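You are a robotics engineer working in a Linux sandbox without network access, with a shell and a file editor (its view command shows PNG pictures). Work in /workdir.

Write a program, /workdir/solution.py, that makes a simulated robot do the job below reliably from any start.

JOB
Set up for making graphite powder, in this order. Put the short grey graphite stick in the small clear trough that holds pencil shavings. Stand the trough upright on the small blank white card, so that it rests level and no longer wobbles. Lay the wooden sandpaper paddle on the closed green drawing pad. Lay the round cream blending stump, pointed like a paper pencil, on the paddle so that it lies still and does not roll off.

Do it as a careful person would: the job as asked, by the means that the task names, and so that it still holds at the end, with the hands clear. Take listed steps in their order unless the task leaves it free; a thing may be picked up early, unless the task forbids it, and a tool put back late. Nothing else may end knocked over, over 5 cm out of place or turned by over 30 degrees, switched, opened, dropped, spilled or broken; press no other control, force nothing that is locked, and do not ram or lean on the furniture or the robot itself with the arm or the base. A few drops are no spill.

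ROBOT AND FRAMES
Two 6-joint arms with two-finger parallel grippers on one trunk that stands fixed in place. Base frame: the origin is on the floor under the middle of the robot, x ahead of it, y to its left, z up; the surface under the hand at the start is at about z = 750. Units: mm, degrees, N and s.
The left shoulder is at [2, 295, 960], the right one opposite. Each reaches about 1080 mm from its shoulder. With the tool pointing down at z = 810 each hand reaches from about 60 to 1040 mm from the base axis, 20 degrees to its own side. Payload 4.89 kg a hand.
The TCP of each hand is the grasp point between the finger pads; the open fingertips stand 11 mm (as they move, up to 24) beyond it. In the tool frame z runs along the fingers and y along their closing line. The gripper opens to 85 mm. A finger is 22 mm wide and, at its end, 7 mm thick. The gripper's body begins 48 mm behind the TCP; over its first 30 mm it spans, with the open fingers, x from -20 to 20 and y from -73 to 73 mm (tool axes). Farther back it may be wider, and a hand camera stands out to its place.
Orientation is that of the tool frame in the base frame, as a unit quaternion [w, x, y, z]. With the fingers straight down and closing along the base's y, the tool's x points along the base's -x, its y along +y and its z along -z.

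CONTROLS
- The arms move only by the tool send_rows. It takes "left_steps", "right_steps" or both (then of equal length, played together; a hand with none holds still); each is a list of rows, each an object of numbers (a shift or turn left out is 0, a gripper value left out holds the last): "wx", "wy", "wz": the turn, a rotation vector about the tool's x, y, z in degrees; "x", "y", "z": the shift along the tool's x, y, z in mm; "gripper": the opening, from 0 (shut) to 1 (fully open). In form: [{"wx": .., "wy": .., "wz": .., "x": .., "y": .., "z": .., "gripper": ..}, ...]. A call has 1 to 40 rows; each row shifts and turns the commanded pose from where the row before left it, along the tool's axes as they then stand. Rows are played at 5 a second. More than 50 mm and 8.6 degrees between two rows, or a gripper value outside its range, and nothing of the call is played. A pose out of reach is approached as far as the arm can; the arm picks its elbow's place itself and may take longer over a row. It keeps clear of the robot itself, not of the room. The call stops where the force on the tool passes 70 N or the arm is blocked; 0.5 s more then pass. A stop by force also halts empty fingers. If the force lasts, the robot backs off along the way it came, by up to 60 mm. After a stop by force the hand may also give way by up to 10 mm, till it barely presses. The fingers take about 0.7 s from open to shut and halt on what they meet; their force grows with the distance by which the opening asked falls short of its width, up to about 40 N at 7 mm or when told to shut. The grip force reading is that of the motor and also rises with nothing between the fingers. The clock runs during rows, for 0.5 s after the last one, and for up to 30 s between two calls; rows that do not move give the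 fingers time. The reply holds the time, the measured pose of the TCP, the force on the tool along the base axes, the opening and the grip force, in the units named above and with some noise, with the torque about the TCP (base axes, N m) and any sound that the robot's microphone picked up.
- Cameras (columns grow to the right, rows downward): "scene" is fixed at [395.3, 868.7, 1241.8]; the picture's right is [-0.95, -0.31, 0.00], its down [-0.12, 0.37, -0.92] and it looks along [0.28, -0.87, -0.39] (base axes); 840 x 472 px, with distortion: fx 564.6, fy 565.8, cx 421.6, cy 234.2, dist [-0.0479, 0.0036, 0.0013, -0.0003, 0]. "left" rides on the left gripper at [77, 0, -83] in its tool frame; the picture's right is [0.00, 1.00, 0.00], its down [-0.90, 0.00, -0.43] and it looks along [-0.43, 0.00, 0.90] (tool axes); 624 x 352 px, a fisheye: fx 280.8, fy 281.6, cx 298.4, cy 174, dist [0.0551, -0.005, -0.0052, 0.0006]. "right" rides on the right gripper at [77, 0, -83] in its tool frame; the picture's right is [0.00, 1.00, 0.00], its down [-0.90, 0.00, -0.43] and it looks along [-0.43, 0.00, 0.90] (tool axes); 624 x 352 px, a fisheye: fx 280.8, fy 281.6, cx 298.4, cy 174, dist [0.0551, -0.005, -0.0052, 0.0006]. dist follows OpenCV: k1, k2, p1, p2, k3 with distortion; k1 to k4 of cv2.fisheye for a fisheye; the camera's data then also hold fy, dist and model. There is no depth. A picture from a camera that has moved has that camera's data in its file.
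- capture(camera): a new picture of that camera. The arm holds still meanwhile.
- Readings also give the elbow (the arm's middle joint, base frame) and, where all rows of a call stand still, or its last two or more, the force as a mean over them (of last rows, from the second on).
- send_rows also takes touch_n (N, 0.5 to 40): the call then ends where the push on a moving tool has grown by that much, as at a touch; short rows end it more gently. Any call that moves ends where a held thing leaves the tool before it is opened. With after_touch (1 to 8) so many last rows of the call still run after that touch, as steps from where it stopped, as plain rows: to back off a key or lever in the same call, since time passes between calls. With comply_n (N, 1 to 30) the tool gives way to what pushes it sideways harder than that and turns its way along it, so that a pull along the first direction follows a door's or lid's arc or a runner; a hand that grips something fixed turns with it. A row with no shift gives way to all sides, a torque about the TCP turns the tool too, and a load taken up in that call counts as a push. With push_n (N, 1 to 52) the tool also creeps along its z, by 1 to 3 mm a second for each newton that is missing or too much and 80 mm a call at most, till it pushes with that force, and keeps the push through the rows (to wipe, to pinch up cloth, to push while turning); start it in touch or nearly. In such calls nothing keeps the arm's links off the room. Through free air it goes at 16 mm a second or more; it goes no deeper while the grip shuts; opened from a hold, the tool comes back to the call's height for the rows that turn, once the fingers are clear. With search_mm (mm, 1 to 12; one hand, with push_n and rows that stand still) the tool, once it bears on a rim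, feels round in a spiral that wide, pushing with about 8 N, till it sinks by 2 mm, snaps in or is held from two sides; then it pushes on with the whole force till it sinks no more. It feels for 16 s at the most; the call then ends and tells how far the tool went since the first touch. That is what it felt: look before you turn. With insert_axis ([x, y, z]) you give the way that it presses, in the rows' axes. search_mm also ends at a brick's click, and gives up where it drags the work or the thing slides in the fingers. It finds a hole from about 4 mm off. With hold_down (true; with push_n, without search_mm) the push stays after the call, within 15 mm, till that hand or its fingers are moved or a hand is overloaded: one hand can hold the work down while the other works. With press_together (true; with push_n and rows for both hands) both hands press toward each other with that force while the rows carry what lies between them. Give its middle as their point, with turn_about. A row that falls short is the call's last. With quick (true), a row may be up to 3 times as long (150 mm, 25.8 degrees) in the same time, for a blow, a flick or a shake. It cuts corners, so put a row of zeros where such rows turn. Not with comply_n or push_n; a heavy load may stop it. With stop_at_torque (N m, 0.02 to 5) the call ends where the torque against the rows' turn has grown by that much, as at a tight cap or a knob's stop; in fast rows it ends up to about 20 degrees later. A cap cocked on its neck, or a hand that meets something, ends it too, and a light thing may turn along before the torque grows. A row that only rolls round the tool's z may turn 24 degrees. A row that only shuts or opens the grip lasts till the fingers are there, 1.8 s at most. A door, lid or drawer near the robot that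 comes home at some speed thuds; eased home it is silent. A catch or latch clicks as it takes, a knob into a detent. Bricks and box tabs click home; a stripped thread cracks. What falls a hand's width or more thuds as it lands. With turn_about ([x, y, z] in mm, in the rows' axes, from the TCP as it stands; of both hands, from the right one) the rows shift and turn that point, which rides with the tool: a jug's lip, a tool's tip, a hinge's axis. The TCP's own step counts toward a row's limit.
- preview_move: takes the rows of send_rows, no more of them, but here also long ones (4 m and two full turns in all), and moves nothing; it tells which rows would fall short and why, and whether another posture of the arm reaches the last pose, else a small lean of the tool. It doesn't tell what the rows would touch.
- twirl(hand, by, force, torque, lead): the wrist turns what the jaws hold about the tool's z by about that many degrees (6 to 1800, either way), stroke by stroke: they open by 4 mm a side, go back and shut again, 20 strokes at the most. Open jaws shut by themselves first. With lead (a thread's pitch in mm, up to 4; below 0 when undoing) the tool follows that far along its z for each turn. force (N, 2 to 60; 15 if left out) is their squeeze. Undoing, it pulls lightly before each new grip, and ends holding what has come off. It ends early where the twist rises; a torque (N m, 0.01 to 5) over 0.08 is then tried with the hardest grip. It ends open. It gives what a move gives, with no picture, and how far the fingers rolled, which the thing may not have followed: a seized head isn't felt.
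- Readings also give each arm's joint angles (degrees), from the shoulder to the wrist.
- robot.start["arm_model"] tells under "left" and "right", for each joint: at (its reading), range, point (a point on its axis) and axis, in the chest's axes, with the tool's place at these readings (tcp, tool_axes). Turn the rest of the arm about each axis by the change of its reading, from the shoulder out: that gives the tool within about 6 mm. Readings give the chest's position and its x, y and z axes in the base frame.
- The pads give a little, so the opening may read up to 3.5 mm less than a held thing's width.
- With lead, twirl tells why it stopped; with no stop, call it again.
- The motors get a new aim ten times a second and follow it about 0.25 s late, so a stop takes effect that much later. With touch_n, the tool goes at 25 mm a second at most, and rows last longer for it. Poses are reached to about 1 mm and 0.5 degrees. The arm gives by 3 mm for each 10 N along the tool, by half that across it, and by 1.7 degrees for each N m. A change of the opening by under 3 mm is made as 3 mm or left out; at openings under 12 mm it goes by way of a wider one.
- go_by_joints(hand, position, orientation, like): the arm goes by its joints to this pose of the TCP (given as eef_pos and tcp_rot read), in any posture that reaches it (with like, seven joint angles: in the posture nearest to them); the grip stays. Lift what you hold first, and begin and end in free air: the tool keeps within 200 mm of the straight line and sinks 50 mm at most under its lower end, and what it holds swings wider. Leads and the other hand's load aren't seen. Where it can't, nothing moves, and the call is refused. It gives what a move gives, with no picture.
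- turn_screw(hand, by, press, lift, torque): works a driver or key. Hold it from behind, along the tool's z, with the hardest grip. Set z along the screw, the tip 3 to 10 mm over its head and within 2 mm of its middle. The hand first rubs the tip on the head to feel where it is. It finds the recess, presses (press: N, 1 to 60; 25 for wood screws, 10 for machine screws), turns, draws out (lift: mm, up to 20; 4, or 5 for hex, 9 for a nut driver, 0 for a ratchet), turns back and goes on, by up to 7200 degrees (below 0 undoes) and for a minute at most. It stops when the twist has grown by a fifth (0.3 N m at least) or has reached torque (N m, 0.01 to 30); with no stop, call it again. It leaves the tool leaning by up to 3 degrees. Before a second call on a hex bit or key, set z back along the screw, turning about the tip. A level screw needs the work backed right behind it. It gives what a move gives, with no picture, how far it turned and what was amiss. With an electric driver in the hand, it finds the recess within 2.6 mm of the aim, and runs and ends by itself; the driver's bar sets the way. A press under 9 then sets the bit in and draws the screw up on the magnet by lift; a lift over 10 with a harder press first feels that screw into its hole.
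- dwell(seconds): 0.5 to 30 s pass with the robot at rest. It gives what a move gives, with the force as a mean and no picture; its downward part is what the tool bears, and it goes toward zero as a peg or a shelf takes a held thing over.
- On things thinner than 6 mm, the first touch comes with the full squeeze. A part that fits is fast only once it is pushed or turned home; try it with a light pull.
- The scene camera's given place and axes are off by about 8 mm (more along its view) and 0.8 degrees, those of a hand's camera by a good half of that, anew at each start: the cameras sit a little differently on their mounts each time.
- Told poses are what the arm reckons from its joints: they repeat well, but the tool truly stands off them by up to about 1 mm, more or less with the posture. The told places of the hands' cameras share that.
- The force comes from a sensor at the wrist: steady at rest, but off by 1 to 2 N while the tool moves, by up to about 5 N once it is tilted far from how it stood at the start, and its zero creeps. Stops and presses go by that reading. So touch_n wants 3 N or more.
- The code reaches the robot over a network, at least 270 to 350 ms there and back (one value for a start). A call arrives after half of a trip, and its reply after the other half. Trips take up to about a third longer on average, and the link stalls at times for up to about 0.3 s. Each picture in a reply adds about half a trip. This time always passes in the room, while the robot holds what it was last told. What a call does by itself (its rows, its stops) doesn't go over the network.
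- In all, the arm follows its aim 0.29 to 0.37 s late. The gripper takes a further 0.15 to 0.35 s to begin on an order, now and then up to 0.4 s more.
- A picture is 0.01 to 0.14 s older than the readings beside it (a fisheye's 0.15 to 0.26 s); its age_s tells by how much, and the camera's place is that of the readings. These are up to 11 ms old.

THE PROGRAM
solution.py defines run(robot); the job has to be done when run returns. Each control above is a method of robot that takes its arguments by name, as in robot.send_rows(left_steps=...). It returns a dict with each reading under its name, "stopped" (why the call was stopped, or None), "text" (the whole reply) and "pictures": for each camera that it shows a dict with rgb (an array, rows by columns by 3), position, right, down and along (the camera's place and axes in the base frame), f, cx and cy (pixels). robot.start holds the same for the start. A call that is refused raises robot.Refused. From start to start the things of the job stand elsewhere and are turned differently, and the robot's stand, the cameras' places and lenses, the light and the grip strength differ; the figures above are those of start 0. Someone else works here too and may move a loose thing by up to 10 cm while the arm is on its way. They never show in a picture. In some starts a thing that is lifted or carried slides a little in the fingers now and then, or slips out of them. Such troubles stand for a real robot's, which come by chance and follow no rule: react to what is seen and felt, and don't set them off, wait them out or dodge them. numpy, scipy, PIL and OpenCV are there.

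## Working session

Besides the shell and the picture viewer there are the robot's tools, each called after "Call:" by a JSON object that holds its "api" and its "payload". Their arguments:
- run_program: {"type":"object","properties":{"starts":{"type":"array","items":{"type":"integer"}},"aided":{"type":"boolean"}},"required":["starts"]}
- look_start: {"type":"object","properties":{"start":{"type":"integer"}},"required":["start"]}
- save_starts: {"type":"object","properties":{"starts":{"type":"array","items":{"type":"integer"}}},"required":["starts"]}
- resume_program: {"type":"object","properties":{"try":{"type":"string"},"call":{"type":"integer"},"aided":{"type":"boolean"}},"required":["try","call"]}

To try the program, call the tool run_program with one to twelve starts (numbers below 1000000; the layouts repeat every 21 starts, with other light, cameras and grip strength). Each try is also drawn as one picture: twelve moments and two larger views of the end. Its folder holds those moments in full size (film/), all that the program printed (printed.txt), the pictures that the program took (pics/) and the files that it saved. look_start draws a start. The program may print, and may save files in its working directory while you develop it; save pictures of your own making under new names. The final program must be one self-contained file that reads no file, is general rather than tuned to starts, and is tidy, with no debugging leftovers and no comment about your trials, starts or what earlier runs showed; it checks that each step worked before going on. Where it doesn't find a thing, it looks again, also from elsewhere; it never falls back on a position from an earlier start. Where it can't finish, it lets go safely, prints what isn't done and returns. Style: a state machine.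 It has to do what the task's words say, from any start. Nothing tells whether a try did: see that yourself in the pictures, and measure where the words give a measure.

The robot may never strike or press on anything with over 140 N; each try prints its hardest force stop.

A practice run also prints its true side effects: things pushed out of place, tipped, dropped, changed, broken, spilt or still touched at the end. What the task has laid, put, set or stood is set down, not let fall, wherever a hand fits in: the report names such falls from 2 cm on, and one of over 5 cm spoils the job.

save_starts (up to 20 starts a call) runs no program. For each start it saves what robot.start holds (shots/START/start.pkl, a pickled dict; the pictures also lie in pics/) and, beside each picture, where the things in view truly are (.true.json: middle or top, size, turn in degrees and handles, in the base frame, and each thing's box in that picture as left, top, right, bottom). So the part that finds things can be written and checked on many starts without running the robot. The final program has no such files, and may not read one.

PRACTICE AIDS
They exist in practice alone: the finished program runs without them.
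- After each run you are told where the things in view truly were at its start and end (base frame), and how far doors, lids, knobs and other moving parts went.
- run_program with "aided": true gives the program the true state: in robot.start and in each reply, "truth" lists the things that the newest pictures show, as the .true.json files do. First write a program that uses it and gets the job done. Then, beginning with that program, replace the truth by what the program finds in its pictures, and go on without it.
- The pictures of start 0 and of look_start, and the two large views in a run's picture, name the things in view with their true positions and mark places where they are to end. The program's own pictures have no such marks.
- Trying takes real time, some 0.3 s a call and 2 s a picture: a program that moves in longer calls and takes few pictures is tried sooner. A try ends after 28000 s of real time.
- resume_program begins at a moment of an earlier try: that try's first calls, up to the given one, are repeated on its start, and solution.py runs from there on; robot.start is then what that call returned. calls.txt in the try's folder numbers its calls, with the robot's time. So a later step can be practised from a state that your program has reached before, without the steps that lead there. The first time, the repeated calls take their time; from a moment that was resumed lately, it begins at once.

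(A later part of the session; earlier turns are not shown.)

View /workdir/view/a.png

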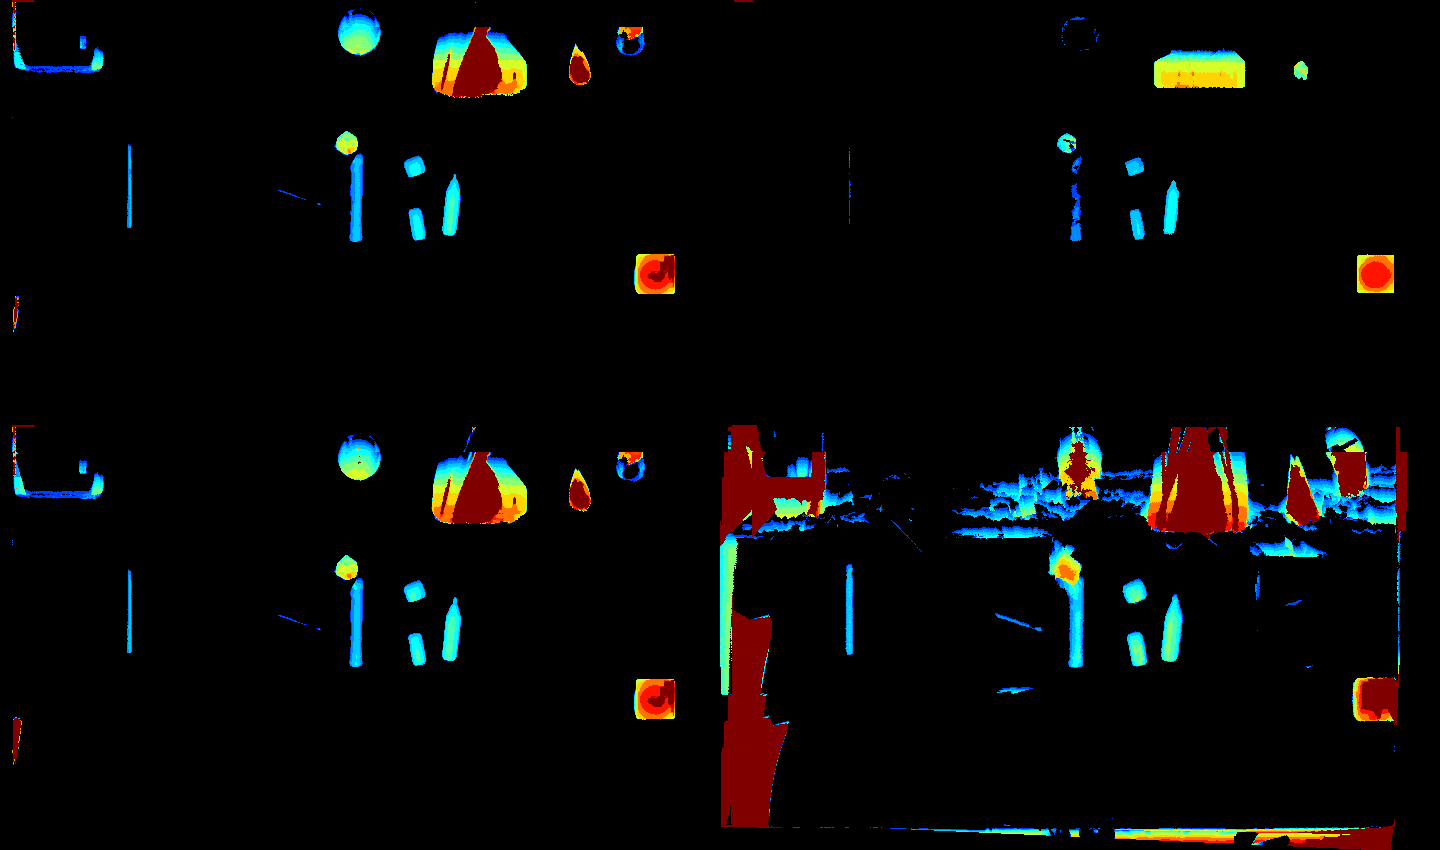

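```bash
cd /workdir && cat src/10_head.py src/20_camera.py src/30_things.py
```

```text
"""Sets up the desk for making graphite powder.

Stick into the trough, trough onto the card, paddle onto the pad, stump onto the paddle.
Everything is found in the pictures of the hand cameras. Units: mm, degrees, N.
"""
import copy
import itertools
from collections import Counter
from contextlib import suppress
from dataclasses import dataclass, replace
from functools import cached_property

import cv2
import numpy as np
from scipy import ndimage
from scipy.optimize import least_squares
from scipy.spatial import cKDTree
from scipy.spatial.transform import Rotation

DESK = 750.0
FULL_OPENING = 85.0
HANDS = ("left", "right")


class Stuck(Exception):
    """The job can't be taken further."""


# ---------------------------------------------------------------- geometry
# A pose is (x, y, z, yaw, pitch, roll). With all angles 0 the fingers point down and close along
# the base's y; pitch swings them forward about their closing line, roll swings them sideways.

TOOL_DOWN = np.diag([-1.0, 1.0, -1.0])


def tool_axes(pose):
    """The tool's axes, as columns, for one pose or an array of poses."""
    angles = np.asarray(pose, float)[..., 3:] * (1, -1, 1)
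    return Rotation.from_euler("ZYX", angles, degrees=True).as_matrix() @ TOOL_DOWN


def heading(yaw):
    """The level unit vector at this yaw."""
    a = np.radians(yaw)
    return np.stack([np.cos(a), np.sin(a)], -1)


def wrap(angle, period=360.0):
    return (angle + period / 2) % period - period / 2


def at_height(xy, z):
    xy = np.asarray(xy, float)
    return np.concatenate([xy, np.broadcast_to(z, xy.shape[:-1])[..., None]], -1)


def raised(poses, by):
    return poses + np.array([0, 0, by, 0, 0, 0])


def fingertip_reach(opening):
    """How far the fingertips stand beyond the TCP; they swing forward as they close."""
    swing = 37.0 - (FULL_OPENING - opening) / 2
    return np.sqrt(57.5 ** 2 - swing ** 2) - 33.0


def gripper_boxes(opening):
    """The hand as boxes (x0, x1, y0, y1, z0, z1) in the tool frame, from the fingertips back."""
    y, tip = opening / 2, fingertip_reach(opening)
    knuckle = 64 + 0.14 * opening
    finger = [(-11, 11, y, y + 7.5, tip - 38, tip),
              (-9, 9, y, y + 14, tip - 42, tip - 6),
              (-14, 14, y, y + 32, tip - 58, tip - 42),
              (-20, 20, min(y, 7), y + 16, -85, tip - 58),
              (-7, 7, y + 16, (y + 32 + knuckle) / 2, tip - 76, tip - 58),
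              (-7, 7, y + 16, knuckle, -100, tip - 76)]
    mirrored = [(x0, x1, -y1, -y0, z0, z1) for x0, x1, y0, y1, z0, z1 in finger]
    body = [(-20, 20, -40, 40, -100, -48),
            (-56, 38, -38, 38, -200, -83),
            (38, 101, -16, 16, -128, -82)]
    return finger + mirrored + body


# ---------------------------------------------------------------- cameras

def ramp(values, zero, one):
    return np.clip((values - zero) / (one - zero), 0, 1)


def disc(radius):
    return cv2.getStructuringElement(cv2.MORPH_ELLIPSE, (2 * int(round(radius)) + 1,) * 2)


class View:
    """One picture of a hand camera. `mount` corrects that camera's place and is shared by its pictures."""

    def __init__(self, hand, picture, pose, opening, mount, tint=1.0):
        self.hand, self.mount = hand, mount
        rgb = np.asarray(picture["rgb"], np.float32)
        self.rgb = rgb / np.float32(1 + (tint - 1) * ramp(rgb.mean(-1, keepdims=True), 260, 140))
        self.told_place = np.asarray(picture["position"], float)
        self.told_axes = np.array([picture["right"], picture["down"], picture["along"]], float).T
        self.focal = np.float32([picture["f"], picture["fy"]])
        self.centre = np.float32([picture["cx"], picture["cy"]])
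        self.dist = np.asarray(picture["dist"], float)[:4]
        self.tcp, self.tool = np.asarray(pose[:3], float), tool_axes(pose)
        self.opening = opening
        self.usable = self.edges = None
        self.mask_hand(1.5 if mount.any() else 6.0)

    @cached_property
    def cues(self):
        return picture_cues(self.rgb)

    @cached_property
    def bare(self):
        return bare_desk(self)

    def frame(self, mount=None):
        """The camera's place and axes, corrected by a shift and a turn in its own frame."""
        mount = self.mount if mount is None else mount
        turn = Rotation.from_rotvec(mount[3:], degrees=True).as_matrix()
        return self.told_place + self.told_axes @ mount[:3], self.told_axes @ turn

    def project(self, points):
        place, axes = map(np.float32, self.frame())
        local = (np.asarray(points, np.float32) - place) @ axes
        radius = np.hypot(local[..., 0], local[..., 1]) + 1e-6
        theta = np.minimum(np.arctan2(radius, local[..., 2]), 1.6)
        scale = theta * np.polyval(np.float32([*self.dist[::-1], 1]), theta * theta) / radius
        return local[..., :2] * scale[..., None] * self.focal + self.centre

    def mask_hand(self, margin):
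        """Marks the pixels that show neither the hand itself nor the dark rim of the lens."""
        rows, cols = self.rgb.shape[:2]
        v, u = np.mgrid[:rows, :cols]
        inside = np.hypot(u - self.centre[0], v - self.centre[1]) < 1.12 * self.focal[0]
        usable = inside.astype(np.uint8)
        for x0, x1, y0, y1, z0, z1 in gripper_boxes(self.opening)[:-2]:
            spans = [np.linspace(a - margin, b + margin, 3) for a, b in ((x0, x1), (y0, y1), (z0, z1))]
            self.blank(usable, self.tcp + np.array(list(itertools.product(*spans))) @ self.tool.T)
        usable[[0, -1], :] = usable[:, [0, -1]] = 0
        self.usable = usable

    def hand_tint(self):
        """The colour that the camera gives to the hand's grey parts."""
        rgb = self.rgb[cv2.erode(1 - self.usable, disc(8)) > 0]
        level = rgb.mean(1, keepdims=True)
        grey = (level[:, 0] > 20) & (level[:, 0] < 120)
        return np.median(rgb[grey] / level[grey], 0).clip(0.8, 1.2) if grey.sum() > 500 else 1.0

    def blank(self, mask, corners):
        cv2.fillConvexPoly(mask, cv2.convexHull(np.round(self.project(corners)).astype(np.int32)), 0)

    def without(self, solids):
        """The same picture, with what these convex solids hide marked as unusable."""
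        other = copy.copy(self)
        other.usable = self.usable.copy()
        for corners in solids:
            self.blank(other.usable, corners)
        return other

    def sample(self, points, image=None):
        """The picture's values at a 2-D array of points, and where they can be trusted."""
        pixels = self.project(points)
        image = self.rgb if image is None else image
        return (cv2.remap(image, pixels, None, cv2.INTER_LINEAR),
                cv2.remap(self.usable, pixels, None, cv2.INTER_NEAREST) > 0)

    def pixel_size(self, points):
        """About how many mm of a level surface one pixel covers at these points."""
        offset = np.asarray(points, np.float32) - np.float32(self.frame()[0])
        distance = np.linalg.norm(offset, axis=-1)
        return distance / self.focal[0] * np.sqrt(distance / np.maximum(-offset[..., 2], 1.0))


class Grid:
    """A level raster over the desk: rows run along x, columns along y."""

    def __init__(self, x0, x1, y0, y1, step):
        self.origin, self.step = np.array([x0, y0], float), step
        self.xy = np.stack(np.meshgrid(np.arange(x0, x1, step), np.arange(y0, y1, step), indexing="ij"), -1)
        self.shape = self.xy.shape[:2]

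    def place(self, cell):
        return self.origin + np.asarray(cell) * self.step

    def cell(self, xy):
        return (np.asarray(xy) - self.origin) / self.step

    def at(self, image, xy):
        """The values of an image of this raster in the cells nearest to these places."""
        cells = np.round(self.cell(xy)).astype(int).clip(0, np.array(self.shape) - 1)
        return image[cells[..., 0], cells[..., 1]]


WORK_AREA = (180, 1200, -780, 780)
PAPER_TOP = DESK + 1.0


def paper_edges(view):
    """Where white paper ends against the dark desk: rays in the camera's frame, normals, mm a pixel."""
    grid = Grid(*WORK_AREA, 2.0)
    grey = view.rgb.mean(-1)
    rgb, seen = view.sample(at_height(grid.xy, PAPER_TOP))
    white = seen & (rgb.min(-1) > 150) & (np.ptp(rgb, axis=-1) < 0.13 * rgb.max(-1))
    white = ndimage.binary_opening(ndimage.binary_closing(white, iterations=3), iterations=9)
    white = ndimage.binary_propagation(white, mask=seen & (rgb.min(-1) > 150))
    smooth = ndimage.gaussian_filter(rgb.mean(-1), 1.5)
    rim = np.argwhere(white & ~ndimage.binary_erosion(white))[::2]
    if len(rim) == 0:
        return np.zeros((0, 3)), np.zeros((0, 2)), np.zeros(0)
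    normal = -np.stack([g[tuple(rim.T)] for g in np.gradient(smooth)], -1)
    normal /= np.linalg.norm(normal, axis=1, keepdims=True) + 1e-9
    xy = grid.place(rim)
    steps = np.linspace(-10, 10, 41)
    profile, seen = view.sample(at_height(xy[:, None] + normal[:, None] * steps[:, None], PAPER_TOP), grey)
    paper, desk = profile[:, :8], profile[:, -8:]
    contrast = paper.mean(1) - desk.mean(1)
    share = (profile - desk.mean(1, keepdims=True)) / np.maximum(contrast, 1)[:, None]
    points = at_height(xy + normal * (steps[0] + 0.5 * (share.sum(1) - 0.5))[:, None], PAPER_TOP)
    size = 1 / np.linalg.norm(view.project(points + at_height(normal, 0)) - view.project(points), axis=1).clip(0.01)
    inner, _ = view.sample(at_height(xy[:, None] - normal[:, None] * np.arange(8, 40, 4)[:, None], PAPER_TOP), grey)
    good = (seen.all(1) & (contrast > 90) & (paper.std(1) < 5) & (desk.std(1) < 5) & (size < 2.5)
            & (inner.min(1) > 0.85 * paper.mean(1)))
    place, axes = view.frame()
    return ((points - place) @ axes)[good], normal[good], size[good]


def calibrate(views, mounts, flat=None):
    """Corrects the cameras' mounts so that all pictures agree on where the papers' edges lie.

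    `flat` tells the places where white things are known to be as flat as paper.
    """
    for view in views:
        view.edges = view.edges or paper_edges(view)
    owner = np.concatenate([np.full(len(view.edges[0]), i) for i, view in enumerate(views)])
    sight, normal, size = (np.concatenate(part) for part in zip(*(view.edges for view in views)))

    def on_desk(x):
        """The edge points for given mounts and for a given glow of white into dark in each picture."""
        trial = dict(zip(HANDS, x[:12].reshape(2, 6)))
        place, axes = map(np.array, zip(*(view.frame(trial[view.hand]) for view in views)))
        ray = np.einsum("nij,nj->ni", axes[owner], sight)
        hit = place[owner, :2] + ray[:, :2] / ray[:, 2:] * (PAPER_TOP - place[owner, 2:])
        return hit - normal * ((0.4 + x[12:][owner]) * size)[:, None]

    x = np.concatenate([mounts[hand] for hand in HANDS] + [np.zeros(len(views))])
    if flat is not None:
        keep = flat(on_desk(x))
        owner, sight, normal, size = owner[keep], sight[keep], normal[keep], size[keep]
    spread = np.concatenate([np.tile([4, 4, 7, 0.4, 0.4, 0.4], 2), np.full(len(views), 0.15)])
    for gate in (25.0, 10.0, 4.0):
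        keys = np.c_[on_desk(x), normal * gate * 4]
        first, second = [np.zeros(0, int)], [np.zeros(0, int)]
        for i in np.unique(owner):
            own, later = np.flatnonzero(owner == i), np.flatnonzero(owner > i)
            distance, nearest = cKDTree(keys[own]).query(keys[later])
            first.append(own[nearest[distance < gate]])
            second.append(later[distance < gate])
        first, second = np.concatenate(first), np.concatenate(second)
        if len(first) < 100:
            return False
        weight = 1 / (0.1 * gate * np.hypot(size[first], size[second]))

        def misfit(x):
            hit = on_desk(x)
            error = ((hit[first] - hit[second]) * normal[first]).sum(1) * weight
            return np.concatenate([np.sign(error) * np.sqrt(np.log1p(error ** 2)) * 0.25, x / spread])

        fit = least_squares(misfit, x, x_scale=spread, max_nfev=20)
        x = fit.x
    for hand, mount in zip(HANDS, x[:12].reshape(2, 6)):
        mounts[hand][:] = mount
    for view in views:
        view.mask_hand(2.0)
    return True


# ---------------------------------------------------------------- the things of the job
# Each thing has its own frame: u along its long axis, v across it, heights from its underside.
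# A spot is (x, y, yaw) of that frame.

@dataclass(frozen=True)
class Mark:
    """One trait of a thing's looks: a cue that is expected (or, with `absent`, not) at some points."""
    cue: str
    points: np.ndarray
    height: float
    weight: float
    normal: float = 0.0
    absent: bool = False


def lattice(u0, u1, v0, v1, spacing):
    """Points that cover a rectangle, its rim included."""
    us, vs = (np.linspace(a, b, int(np.ceil((b - a) / spacing)) + 1) for a, b in ((u0, u1), (v0, v1)))
    return np.stack(np.meshgrid(us, vs, indexing="ij"), -1).reshape(-1, 2)


def area(cue, u0, u1, v0, v1, height, weight, absent=False):
    spacing = max(np.sqrt((u1 - u0) * (v1 - v0) / 24), (u1 - u0) / 12, (v1 - v0) / 12)
    return [Mark(cue, lattice(u0, u1, v0, v1, spacing), height, weight, absent=absent)]


def sides(u0, u1, half_width, height, weight, absent=False):
    """Two edges along u."""
    return [Mark("edge", lattice(u0, u1, v, v, (u1 - u0) / 14), height, weight, 90.0, absent)
            for v in (-half_width, half_width)]


def flanks(cue, u0, u1, v, height, weight):
    """Two strips beside the thing that don't show its own cue."""
    return area(cue, u0, u1, -v - 2, -v + 2, height, weight, True) + area(cue, u0, u1, v - 2, v + 2, height, weight, True)


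def end(u, half_width, height, weight):
    """An edge across u."""
    return [Mark("edge", lattice(u, u, -half_width, half_width, max(half_width / 6, 1.5)), height, weight)]


def turned(places, turns):
    return np.array([(u, v, turn) for u, v in places for turn in turns], float)


def inside(box, points):
    """How far points of a thing's frame lie inside a box (u0, u1, half width, ...)."""
    u, v = points[..., 0], points[..., 1]
    return np.minimum(np.minimum(u - box[0], box[1] - u), box[2] - np.abs(v))


@dataclass(frozen=True, eq=False)
class Thing:
    name: str
    solids: tuple               # boxes (u0, u1, half width, height)
    period: float               # the turn after which it looks the same
    key_cue: str                # the cue that its middle shows
    marks: list
    least_quality: float        # how well the marks have to be met
    bed: tuple = ()             # the box on whose top other things can lie
    grips: tuple = ()           # ways to take it: (u, turn of the hand, width, height of the fingertips, cost)
    max_pitch: float = 0.0
    max_roll: float = 0.0
    flat_top: bool = False
    rests: np.ndarray = None    # spots for it in its target's frame, the best first
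    bearing: np.ndarray = None  # its points that have to lie over the target's bed

    @property
    def length(self):
        return max(box[1] for box in self.solids) - min(box[0] for box in self.solids)

    @property
    def height(self):
        return max(box[3] for box in self.solids)

    def footprint(self, spacing):
        return np.concatenate([lattice(u0, u1, -v, v, spacing) for u0, u1, v, _ in self.solids])

    def corners(self, spot, floor):
        """For each of its boxes, slightly enlarged, the corners in the base frame."""
        return [np.concatenate([at_height(to_desk(spot, lattice(u0 - 2, u1 + 2, -v - 2, v + 2, 30)), floor + z)
                                for z in (0, height)]) for u0, u1, v, height in self.solids]


STICK = Thing(
    "graphite stick", ((-23.5, 23.5, 3.5, 7.0),), 180.0, "grey",
    area("grey", -20, 20, -1, 1, 7, 1.5) + sides(-20, 20, 3.6, 6.5, 1.0)
    + end(-23.5, 1.5, 7, 0.5) + end(23.5, 1.5, 7, 0.5) + flanks("grey", -20, 20, 11, 3, 0.3)
    + sides(-38, -29, 3.6, 6.5, 0.25, True) + sides(29, 38, 3.6, 6.5, 0.25, True), 0.7,
    grips=((0, 0, 7, 1.3, 0), (-8, 0, 7, 1.3, 4), (8, 0, 7, 1.3, 4), (0, 90, 47, 1.3, 8)),
    max_pitch=24, max_roll=8, flat_top=True, rests=turned([(0, 0)], range(0, 360, 15)), bearing=lattice(-18, 18, 0, 0, 36))
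TROUGH = Thing(
    "shavings trough", ((-34.0, 34.0, 29.0, 38.0), (-54.0, -34.0, 11.0, 19.0)), 360.0, "speckle",
    area("speckle", -25, 0, -22, 22, 4, 1.0) + area("speckle", 0, 26, -22, 22, 4, 1.0)
    + area("tan", -25, 26, -22, 22, 4, 1.0) + flanks("speckle", -20, 20, 41, 4, 0.4)
    + area("speckle", 42, 48, -20, 20, 4, 0.4, True)
    + sides(-28, 28, 28.3, 38, 0.5) + end(33.3, 24, 38, 0.2) + end(-33.3, 24, 38, 0.2)
    + sides(-26, 28, 27, 4, 0.3) + end(32, 22, 4, 0.4) + end(-30.5, 22, 4, 0.3)
    + area("grey", -50, -37, -7, 7, 19, 0.8) + sides(-51, -37, 11, 19, 0.4) + end(-54, 8, 19, 0.4), 0.53,
    bed=(-32.0, 32.0, 27.0, 4.0), max_pitch=16,
    grips=((0, 0, 58, 15, 0), (-10, 0, 58, 15, 3), (10, 0, 58, 15, 4), (0, 0, 58, 22, 4), (0, 90, 68, 22, 20)),
    rests=np.array([(*5 * heading(turn), turn) for turn in range(0, 360, 15)]),
    bearing=lattice(-34, 34, -29, 29, 70))
CARD = Thing(
    "white card", ((-74.0, 74.0, 52.5, 2.0),), 180.0, "pale",
    area("pale", -66, 66, -45, 45, 2, 2.0) + area("speckle", -60, 60, -40, 40, 2, 1.0, True)
    + sides(-68, 68, 52.7, 2, 1.0) + end(-74.2, 47, 2, 1.0) + end(74.2, 47, 2, 1.0)
    + flanks("pale", -68, 68, 60, 2, 0.4)
    + area("pale", -84, -80, -47, 47, 2, 0.4, True) + area("pale", 80, 84, -47, 47, 2, 0.4, True), 0.75,
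    bed=(-74.0, 74.0, 52.5, 2.0))
PAD = Thing(
    "drawing pad", ((-105.0, 105.0, 74.0, 10.0),), 360.0, "pale",
    area("pale", -95, 35, -65, 65, 10, 2.0) + area("speckle", 49, 58, -48, 48, 10, 1.5)
    + area("pale", 96, 100, -60, 60, 10, 0.5, True) + flanks("pale", -98, 85, 84, 10, 0.4)
    + sides(-98, 85, 74.2, 10, 1.0) + end(-105.2, 68, 10, 1.0) + end(91, 68, 10, 1.0), 0.64,
    bed=(-105.0, 105.0, 74.0, 10.0))
PADDLE = Thing(
    "sandpaper paddle", ((-6.0, 90.0, 16.0, 9.0), (-20.0, -6.0, 15.0, 5.0), (-90.0, -20.0, 11.0, 5.0)),
    360.0, "bright",
    area("sand", 0, 84, -11, 11, 9, 2.0) + area("bright", -84, -12, -7, 7, 5, 1.0)
    + sides(-2, 86, 16.1, 8, 1.0) + sides(-84, -24, 11.1, 5, 0.7) + end(90, 12, 8, 0.5) + end(-90, 6, 5, 0.5)
    + area("sand", 97, 107, -10, 10, 8, 0.5, True) + flanks("sand", -84, -26, 17, 5, 0.4), 0.7,
    bed=(-5.0, 90.0, 14.0, 9.0), max_pitch=32, max_roll=6, flat_top=True,
    grips=((15, 0, 32, 1.3, 0), (32, 0, 32, 1.3, 3), (50, 0, 32, 1.3, 8), (-36, 0, 22, 1.3, 14)),
    rests=turned(itertools.product((-6, -21, 9, -36, 24), (0, -15, 15, -30, 30)), range(0, 360, 10)),
    bearing=lattice(-70, 70, -10, 10, 140))
STUMP = Thing(
    "blending stump", ((-67.5, 67.5, 5.5, 11.0),), 180.0, "cream",
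    area("cream", -52, 52, -2, 2, 9, 2.0) + sides(-54, 0, 5.8, 5.5, 0.5) + sides(0, 54, 5.8, 5.5, 0.5)
    + flanks("cream", -50, 50, 11, 4, 0.55) + end(-67, 1.5, 5.5, 0.1) + end(67, 1.5, 5.5, 0.1)
    + sides(-80, -62, 5.8, 5.5, 0.25, True) + sides(62, 80, 5.8, 5.5, 0.25, True)
    + area("cream", -78, -66, -1, 1, 5.5, 0.3, True) + area("cream", 66, 78, -1, 1, 5.5, 0.3, True), 0.72,
    grips=tuple((u, 0, 11, 1.3, cost) for u, cost in ((0, 0), (-20, 3), (20, 3), (-38, 9), (38, 9))),
    max_pitch=32, max_roll=8, rests=turned([(32, 0)], (0, 180)), bearing=lattice(-6, 6, 0, 0, 12))
STICK_IN_SHAVINGS = replace(STICK, least_quality=0.77, marks=(
    area("grey", -20, 20, -1, 1, 7, 2.0) + area("tan", -20, 20, -1, 1, 7, 2.0, True)
    + [mark for v in (-8, 8) for cue in ("tan", "speckle") for mark in area(cue, -20, 20, v - 1, v + 1, 2, 0.4)]
    + area("tan", -28, -26, -2, 2, 4, 0.1) + area("tan", 26, 28, -2, 2, 4, 0.1)))

STACKING = THINGS = (CARD, PAD, TROUGH, PADDLE, STUMP, STICK)   # a thing can lie on those before it
STEPS = ((STICK, TROUGH), (TROUGH, CARD), (PADDLE, PAD), (STUMP, PADDLE))


def to_desk(spots, points):
    """Points of a thing's frame in the base frame, for one spot or an array of spots."""
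    spots = np.asarray(spots)[..., None, :]
    u, v = np.asarray(points, spots.dtype).T
    cos, sin = np.cos(np.radians(spots[..., 2])), np.sin(np.radians(spots[..., 2]))
    return np.stack([spots[..., 0] + cos * u - sin * v, spots[..., 1] + sin * u + cos * v], -1)


def to_thing(spot, xy):
    """Points of the base frame in the frame of a thing at this spot."""
    return (np.asarray(xy) - spot[:2]) @ np.stack([heading(spot[2]), heading(spot[2] + 90)], -1)
```

```bash
cd /workdir && cat src/60_arms.py src/70_planning.py
```

```text
# ---------------------------------------------------------------- the arms

class Reach:
    """One arm's workspace, from the lengths in the robot's model of it."""

    MAX_TWIST = 165.0

    def __init__(self, model, chest):
        point, axis, tcp = np.array(model["point"]), np.array(model["axis"]), np.array(model["tcp"])
        self.base = point[0] + chest
        self.length = sum(np.linalg.norm(np.cross(point[b] - point[a], axis[1])) for a, b in ((1, 3), (3, 4)))
        self.offset = (point[6] - point[0]) @ axis[1]
        self.wrist = abs((point[6] - point[4]) @ axis[5])
        self.tool = abs((tcp - point[5]) @ axis[6])

    def posture(self, poses):
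        """The arm's bearing, and by how much it could stretch further."""
        along = tool_axes(poses)[..., 2]
        wrist = poses[..., :3] - self.tool * along - self.base
        radius = np.maximum(np.hypot(wrist[..., 0], wrist[..., 1]), 200)
        bearing = np.degrees(np.arctan2(wrist[..., 1], wrist[..., 0]) - np.arcsin(self.offset / radius))
        outward = np.cross(along, at_height(heading(bearing + 90), 0))
        inner = wrist - self.wrist * outward / np.linalg.norm(outward, axis=-1, keepdims=True)
        return bearing, self.length - np.sqrt(np.abs((inner ** 2).sum(-1) - self.offset ** 2))

    def unwound(self, poses):
        """The same poses, with yaws that tell how far the wrist is twisted."""
        poses = np.array(poses, float)
        bearing, _ = self.posture(poses)
        poses[..., 3] = bearing + wrap(poses[..., 3] - bearing)
        return poses

    def spare(self, poses):
        """The mm of reach that are left; below 0 the arm can't take the pose."""
        bearing, spare = self.posture(poses)
        return np.where(np.abs(poses[..., 3] - bearing) < self.MAX_TWIST, spare - 5, -100)


class Arms:
    """Moves the hands through poses of the base frame and takes their pictures."""

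    def __init__(self, robot):
        self.robot, self.reading = robot, robot.start
        chest = np.array(robot.start["chest position"])
        self.reach = {hand: Reach(robot.start["arm_model"][hand], chest) for hand in HANDS}
        self.pose = {hand: self.measured(hand) for hand in HANDS}
        self.mounts = {hand: np.zeros(6) for hand in HANDS}
        self.tints = dict.fromkeys(HANDS, 1.0)
        self.tints = {hand: self.view_of(hand, robot.start["pictures"][hand]).hand_tint() for hand in HANDS}

    def measured(self, hand):
        turn = Rotation.from_quat(np.roll(self.reading[hand + "_tcp_rot"], -1)).as_matrix()
        angles = Rotation.from_matrix(turn @ TOOL_DOWN).as_euler("ZYX", degrees=True) * (1, -1, 1)
        return self.reach[hand].unwound(np.r_[self.reading[hand + "_eef_pos"], angles])

    def opening(self, hand):
        return self.reading[hand + "_opening"]

    def presses(self, hand):
        return self.reading[hand + "_grasp_force"] > 2

    def holds(self, hand, width):
        """Whether the fingers press on something of about this width."""
        return self.presses(hand) and abs(self.opening(hand) - width) < 2.8

    def can_reach(self, xy):
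        return np.min([np.linalg.norm(xy - reach.base[:2], axis=-1) for reach in self.reach.values()], 0) < 1080

    def rows(self, hand, path, step):
        poses = [self.pose[hand]]
        for goal in np.reshape(path, (-1, 6)):
            change = goal - poses[-1]
            count = int(np.ceil(max(np.linalg.norm(change[:3]) / step, np.linalg.norm(change[3:]) / 6.5)))
            poses.extend(np.linspace(poses[-1], goal, count + 1)[1:])
        axes = tool_axes(poses)
        return [dict(zip(("x", "y", "z", "wx", "wy", "wz"), map(float, np.r_[
            axes[i].T @ (poses[i + 1] - poses[i])[:3],
            Rotation.from_matrix(axes[i].T @ axes[i + 1]).as_rotvec(degrees=True)])))
            for i in range(len(poses) - 1)]

    def move(self, paths, step=35.0, **options):
        """Leads each hand through its poses. Returns whether all of them got there."""
        rows = {hand: self.rows(hand, path, step) for hand, path in paths.items()}
        count = max(map(len, rows.values())) + 1
        for first in range(0, count, 40):
            self.reading = self.robot.send_rows(**options, **{
                hand + "_steps": (own + [{}] * count)[first:min(first + 40, count)] for hand, own in rows.items()})
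            if self.reading["stopped"]:
                break
        arrived = not self.reading["stopped"]
        for hand, path in paths.items():
            goal, measured = np.reshape(path, (-1, 6))[-1], self.measured(hand)
            there = np.abs(goal - measured).max() < 7
            self.pose[hand] = goal.copy() if there and not self.reading["stopped"] else measured
            arrived &= there
        return arrived

    def shift_to(self, hand, z, step=20.0, **options):
        """Moves a hand straight up or down."""
        goal = self.pose[hand].copy()
        goal[2] = z
        return self.move({hand: goal}, step, **options)

    def grip(self, hand, *openings):
        """Drives the fingers to one opening after another."""
        rows = [{"gripper": min(opening / FULL_OPENING, 1.0)} for opening in openings]
        self.reading = self.robot.send_rows(**{hand + "_steps": rows})
        if self.reading["stopped"]:
            self.pose[hand] = self.measured(hand)

    def lag(self, hand):
        """How far the hand stands off the place that it was told."""
        return np.r_[(self.measured(hand) - self.pose[hand])[:3].clip(-3, 3), 0, 0, 0]

    def wait(self, seconds):
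        self.reading = self.robot.dwell(seconds=seconds)

    def view_of(self, hand, picture):
        return View(hand, picture, self.measured(hand), self.opening(hand), self.mounts[hand], self.tints[hand])

    def look(self, hand):
        return self.view_of(hand, self.robot.capture(camera=hand)["pictures"][hand])


# ---------------------------------------------------------------- planning

HOVER = 70.0        # the empty hand looks from this far over its grasp
CARRY = 18.0        # a load travels this far over the desk
LOAD_GAP = 12.0     # and this far over anything else
HAND_GAP = 25.0
SQUEEZE = 4.0       # the fingers are told to close this much beyond a thing's width
RELEASE = 8.0       # and to open this much wider than it
STROKE_OPENING = 26.0


def hand_points(opening):
    """Points on the hand's surface, in the tool frame; closer together on the fingers."""
    points = []
    for x0, x1, y0, y1, z0, z1 in gripper_boxes(opening):
        spacing = 6 if z1 > -15 else 14
        points += [at_height(lattice(x0, x1, y0, y1, spacing), z) for z in (z1, max(z0, z1 - 45))]
    return np.concatenate(points)


@dataclass
class Grip:
    """How a hand holds a thing: at `u` along it, turned against it, with the TCP at a height over its underside."""
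    hand: str
    u: float
    width: float
    opening: float
    turn: float
    pitch: float
    roll: float
    height: float
    cost: float = 0.0

    def poses(self, reach, spots, floor, roll=0.0):
        """The hand's poses for the thing at these spots."""
        spots = np.reshape(spots, (-1, 3))
        poses = np.c_[to_desk(spots, [(self.u, 0)])[:, 0], np.full(len(spots), floor + self.height),
                      spots[:, 2] + self.turn, np.tile((self.pitch, roll), (len(spots), 1))]
        poses[:, :2] -= (fingertip_reach(self.width) - 3) * tool_axes(poses)[:, :2, 2]
        return reach.unwound(poses)

    def spot(self, pose):
        """Where the held thing is, and the height of its underside."""
        xy = pose[:2] + (fingertip_reach(self.width) - 3) * tool_axes(pose)[:2, 2]
        yaw = pose[3] - self.turn
        return np.r_[xy - self.u * heading(yaw), yaw], pose[2] - self.height

    def load_points(self, thing, pose):
        """The held thing's underside in the tool frame."""
        spot, floor = self.spot(pose)
        return (at_height(to_desk(spot, thing.footprint(7)), floor) - pose[:3]) @ tool_axes(pose)


def reach_cost(reach, poses, rise):
    """Infinite where the arm can't take a pose or rise over it; dear near full stretch and across the middle."""
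    spare = np.minimum(reach.spare(poses), reach.spare(raised(poses, rise)))
    across = np.maximum(-np.sign(reach.base[1]) * poses[..., 1] - 100, 0)
    return np.where(spare > 0, 0.25 * np.maximum(25 - spare, 0) + 0.03 * across, np.inf)


def crowding(relief, pose, points):
    """The fingers' gap over what is under them, and a cost for things close beside the hand."""
    gaps = [relief.gap(pose[None], points, margin)[0] for margin in Relief.MARGINS]
    return gaps[0], 7.0 * (gaps[1] < -1) + 2.0 * (gaps[2] < -1)


def possible_grips(thing, spot, floor, arms, relief):
    """All ways to take a thing at this spot, the best first."""
    pitches = [p for p in range(-32, 33, 8) if abs(p) <= thing.max_pitch]
    rolls = sorted({share * thing.max_roll for share in (-1, -0.5, 0, 0.5, 1)})
    found = []
    for (u, turn, width, tips, cost), room in itertools.product(thing.grips, (20, 11)):
        opening = min(width + room, FULL_OPENING)
        points = np.concatenate([hand_points(opening), hand_points(width)])
        for hand, flip, pitch, roll in itertools.product(HANDS, (0, 180), pitches, rolls):
            height = tips - (points @ tool_axes((0, 0, 0, 0, pitch, roll))[2]).min()
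            grip = Grip(hand, u, width, opening, turn + flip, pitch, roll, height,
                        cost + 3 * (room < 20) + 0.3 * abs(pitch) + 0.9 * abs(roll))
            pose = grip.poses(arms.reach[hand], spot, floor, roll)[0]
            grip.cost += reach_cost(arms.reach[hand], pose, HOVER - 20)
            if np.isfinite(grip.cost):
                gap, crowded = crowding(relief, pose, points)
                if gap > -1.2:
                    grip.height += max(0.8 - gap, 0)
                    grip.cost += crowded + 3 * (gap < 0.8)
                    found.append(grip)
    return sorted(found, key=lambda grip: grip.cost)


@dataclass
class Places:
    """Spots where a thing may be set down, all at one height."""
    spots: np.ndarray
    costs: np.ndarray
    floor: float
    rise: float = CARRY     # the load arrives this far over a place


def places_on(thing, target, scene):
    """The places for a thing on its target; those in the middle and wholly on it are the cheapest."""
    local = thing.rests
    room = inside(target.bed, to_desk(local, thing.footprint(200))).min(1)
    costs = 0.04 * np.linalg.norm(local[:, :2] - local[0, :2], axis=1) + 0.6 * (min(room.max(), 12) - room).clip(0)
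    spot = scene.spots[target]
    spots = np.c_[to_desk(spot, local[:, :2]), spot[2] + local[:, 2]]
    good = (inside(target.bed, to_desk(local, thing.bearing)).min(1) > 4) & scene.on_desk(spots[:, :2])
    return Places(spots[good], costs[good], scene.floors[target] + target.bed[3],
                  max(CARRY, target.height - target.bed[3] + LOAD_GAP))


def free_places(thing, scene, relief):
    """Bare places near the middle of the desk, where either hand can take a thing up again."""
    spots = np.array([(x, y, yaw) for x, y in lattice(400, 760, -300, 300, 40) for yaw in range(0, 360, 30)])
    under = to_desk(spots, thing.footprint(10))
    good = ((relief.at(under, 16) == 0) & scene.clutter.grid.at(scene.clutter.bare, under)).all(1)
    good &= scene.on_desk(under - (40, 0)).all(1)
    return Places(spots[good], 0.05 * np.abs(spots[good, 1]) + 0.02 * np.abs(spots[good, 0] - 580), DESK)


def route(reach, scene, relief, start, goal, points, loaded):
    """The lowest way for a hand from one pose to another, and its cost; None if there is none."""
    chord = goal[:2] - start[:2]
    distance = np.linalg.norm(chord)
    across = np.array([-chord[1], chord[0]]) / max(distance, 1)
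    best = None
    for swerve in (0, 80, -80, 160, -160, 240, -240) if distance > 60 else (0,):
        count = int(max((distance + abs(swerve)) / 22, np.linalg.norm(goal[3:] - start[3:]) / 6)) + 2
        share = np.linspace(0, 1, count)
        path = start + np.outer(share, goal - start)
        path[:, :2] += np.outer(np.sin(np.pi * share), across * swerve)
        path[:, 0] = np.maximum(path[:, 0], min(start[0], goal[0], 340))
        path[:, 2] = min(start[2], goal[2])
        from_ends = np.min([np.abs(path - pose)[:, [0, 1, 3]].sum(1) for pose in (start, goal)], 0)
        gaps = [relief.gap(path, points, margin) for margin in Relief.MARGINS]
        lift = ((LOAD_GAP if loaded else HAND_GAP) - np.choose(np.digitize(from_ends, (25, 60)), gaps)).clip(0)
        lift[[0, -1]] = np.maximum(lift[[0, -1]], (start[2], goal[2]) - path[0, 2])
        steps = np.abs(np.subtract.outer(np.arange(count), np.arange(count)))
        path[:, 2] += (lift - 15 * np.maximum(steps - 1, 0)).max(1)
        if reach.spare(path).min() > -2:
            length = np.linalg.norm(np.diff(path[:, :3], axis=0), axis=1).sum()
            cost = 0.005 * length + 0.03 * lift.max()
            if loaded:
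                cost += 0.1 * lift.mean() + 0.05 * lift.max() + 20 * np.mean(~scene.on_desk(path[:, :2] - (25, 0)))
            if best is None or cost < best[1]:
                best = np.vstack([path, goal]), cost
    return best


@dataclass
class Transfer:
    grip: Grip
    pick: np.ndarray
    put: np.ndarray
    rise: float
    cost: float


def plan_transfer(thing, grips, places, scene, arms, relief, held_at=None):
    """The cheapest grip and place between which the hand can carry a thing; None if there is none."""
    options, cheapest = [], np.inf
    for grip in grips if len(places.spots) else ():
        if grip.cost > cheapest + 15:
            break
        reach = arms.reach[grip.hand]
        pick = held_at if held_at is not None else grip.poses(
            reach, scene.spots[thing], scene.floors[thing], grip.roll)[0]
        puts = grip.poses(reach, places.spots, places.floor)
        costs = grip.cost + places.costs + reach_cost(reach, puts, HOVER - 20) + 0.02 * np.abs(puts[:, 3] - pick[3])
        costs += 0.004 * np.linalg.norm(puts[:, :2] - pick[:2], axis=1)
        cheapest = min(cheapest, costs.min())
        options += [Transfer(grip, pick, puts[i], places.rise, costs[i])
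                    for i in np.argsort(costs)[:4 if held_at is None else 40] if np.isfinite(costs[i])]
    best, routed = None, 0
    for option in sorted(options, key=lambda option: option.cost)[:400]:
        if routed >= (60 if best is None else 10):
            break
        grip, reach = option.grip, arms.reach[option.grip.hand]
        gap, crowded = crowding(relief, option.put, hand_points(grip.width + RELEASE))
        load = grip.load_points(thing, option.put)
        if gap < -1.2 or relief.gap(option.put[None], load, 3)[0] < -1.2:
            continue
        start, goal = raised(option.pick, CARRY * (held_at is None)), raised(option.put, option.rise)
        way = route(reach, scene, relief, start, goal, np.concatenate([hand_points(grip.width), load]), True)
        routed += 1
        if way is not None:
            option.cost += crowded + way[1]
            best = option if best is None or option.cost < best.cost else best
    return best


@dataclass
class Stroke:
    """The fingertips draw a thing sideways, from behind it or pressing on its top."""
    hand: str
    start: np.ndarray
    shift: np.ndarray
    on_top: bool
    cost: float


def plan_stroke(thing, scene, arms):
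    """The best stroke that brings a thing to where a hand can take it; None if there is none."""
    spot, floor = scene.spots[thing], scene.floors[thing]
    others, everything, points = scene.relief(thing), scene.relief(None), hand_points(STROKE_OPENING)
    middle, half_width = to_desk(spot, [(thing.grips[0][0], 0)])[0], thing.solids[0][2]
    offsets = [0] * thing.flat_top + list(half_width + np.arange(6, 30, 4))
    strokes = []
    for yaw, length in itertools.product((spot[2] - 90, spot[2] + 90), (70, 40)):
        shift = -length * heading(yaw)
        way = to_desk(spot + np.outer(np.linspace(0.3, 1, 8), np.r_[shift, 0]), thing.footprint(7))
        if others.at(way, 3).max() > floor - DESK + 1 or not scene.on_desk(way - (20, 0)).all():
            continue
        grips = possible_grips(thing, spot + np.r_[shift, 0], floor, arms, others)
        worth = grips[0].cost if grips else 100 + 0.2 * shift[0]
        for hand, flip, pitch, offset in itertools.product(HANDS, (0, 180), (8, 24, 40), offsets):
            angles = (yaw + flip, -pitch if flip else pitch, 0)
            placed = points @ tool_axes((0, 0, 0, *angles)).T
            edge = placed[placed[:, 2] < placed[:, 2].min() + 0.1].mean(0)
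            contact = np.r_[middle + offset * heading(yaw), floor + (1.5 if offset else thing.height)]
            path = arms.reach[hand].unwound([np.r_[contact - edge + np.r_[share * shift, 0], angles]
                                             for share in np.linspace(0, 1, 8)])
            cost = (worth + reach_cost(arms.reach[hand], path, HOVER - 20).max() + 0.1 * pitch
                    + (0.1 * offset if offset else 12) + crowding(others, path[0], points)[1])
            if (np.isfinite(cost) and others.gap(path, points, 3).min() > -0.5
                    and everything.gap(path[:1], points, 3)[0] > -0.5):
                strokes.append(Stroke(hand, path[0], shift, not offset, cost))
    return min(strokes, key=lambda stroke: stroke.cost, default=None)
```

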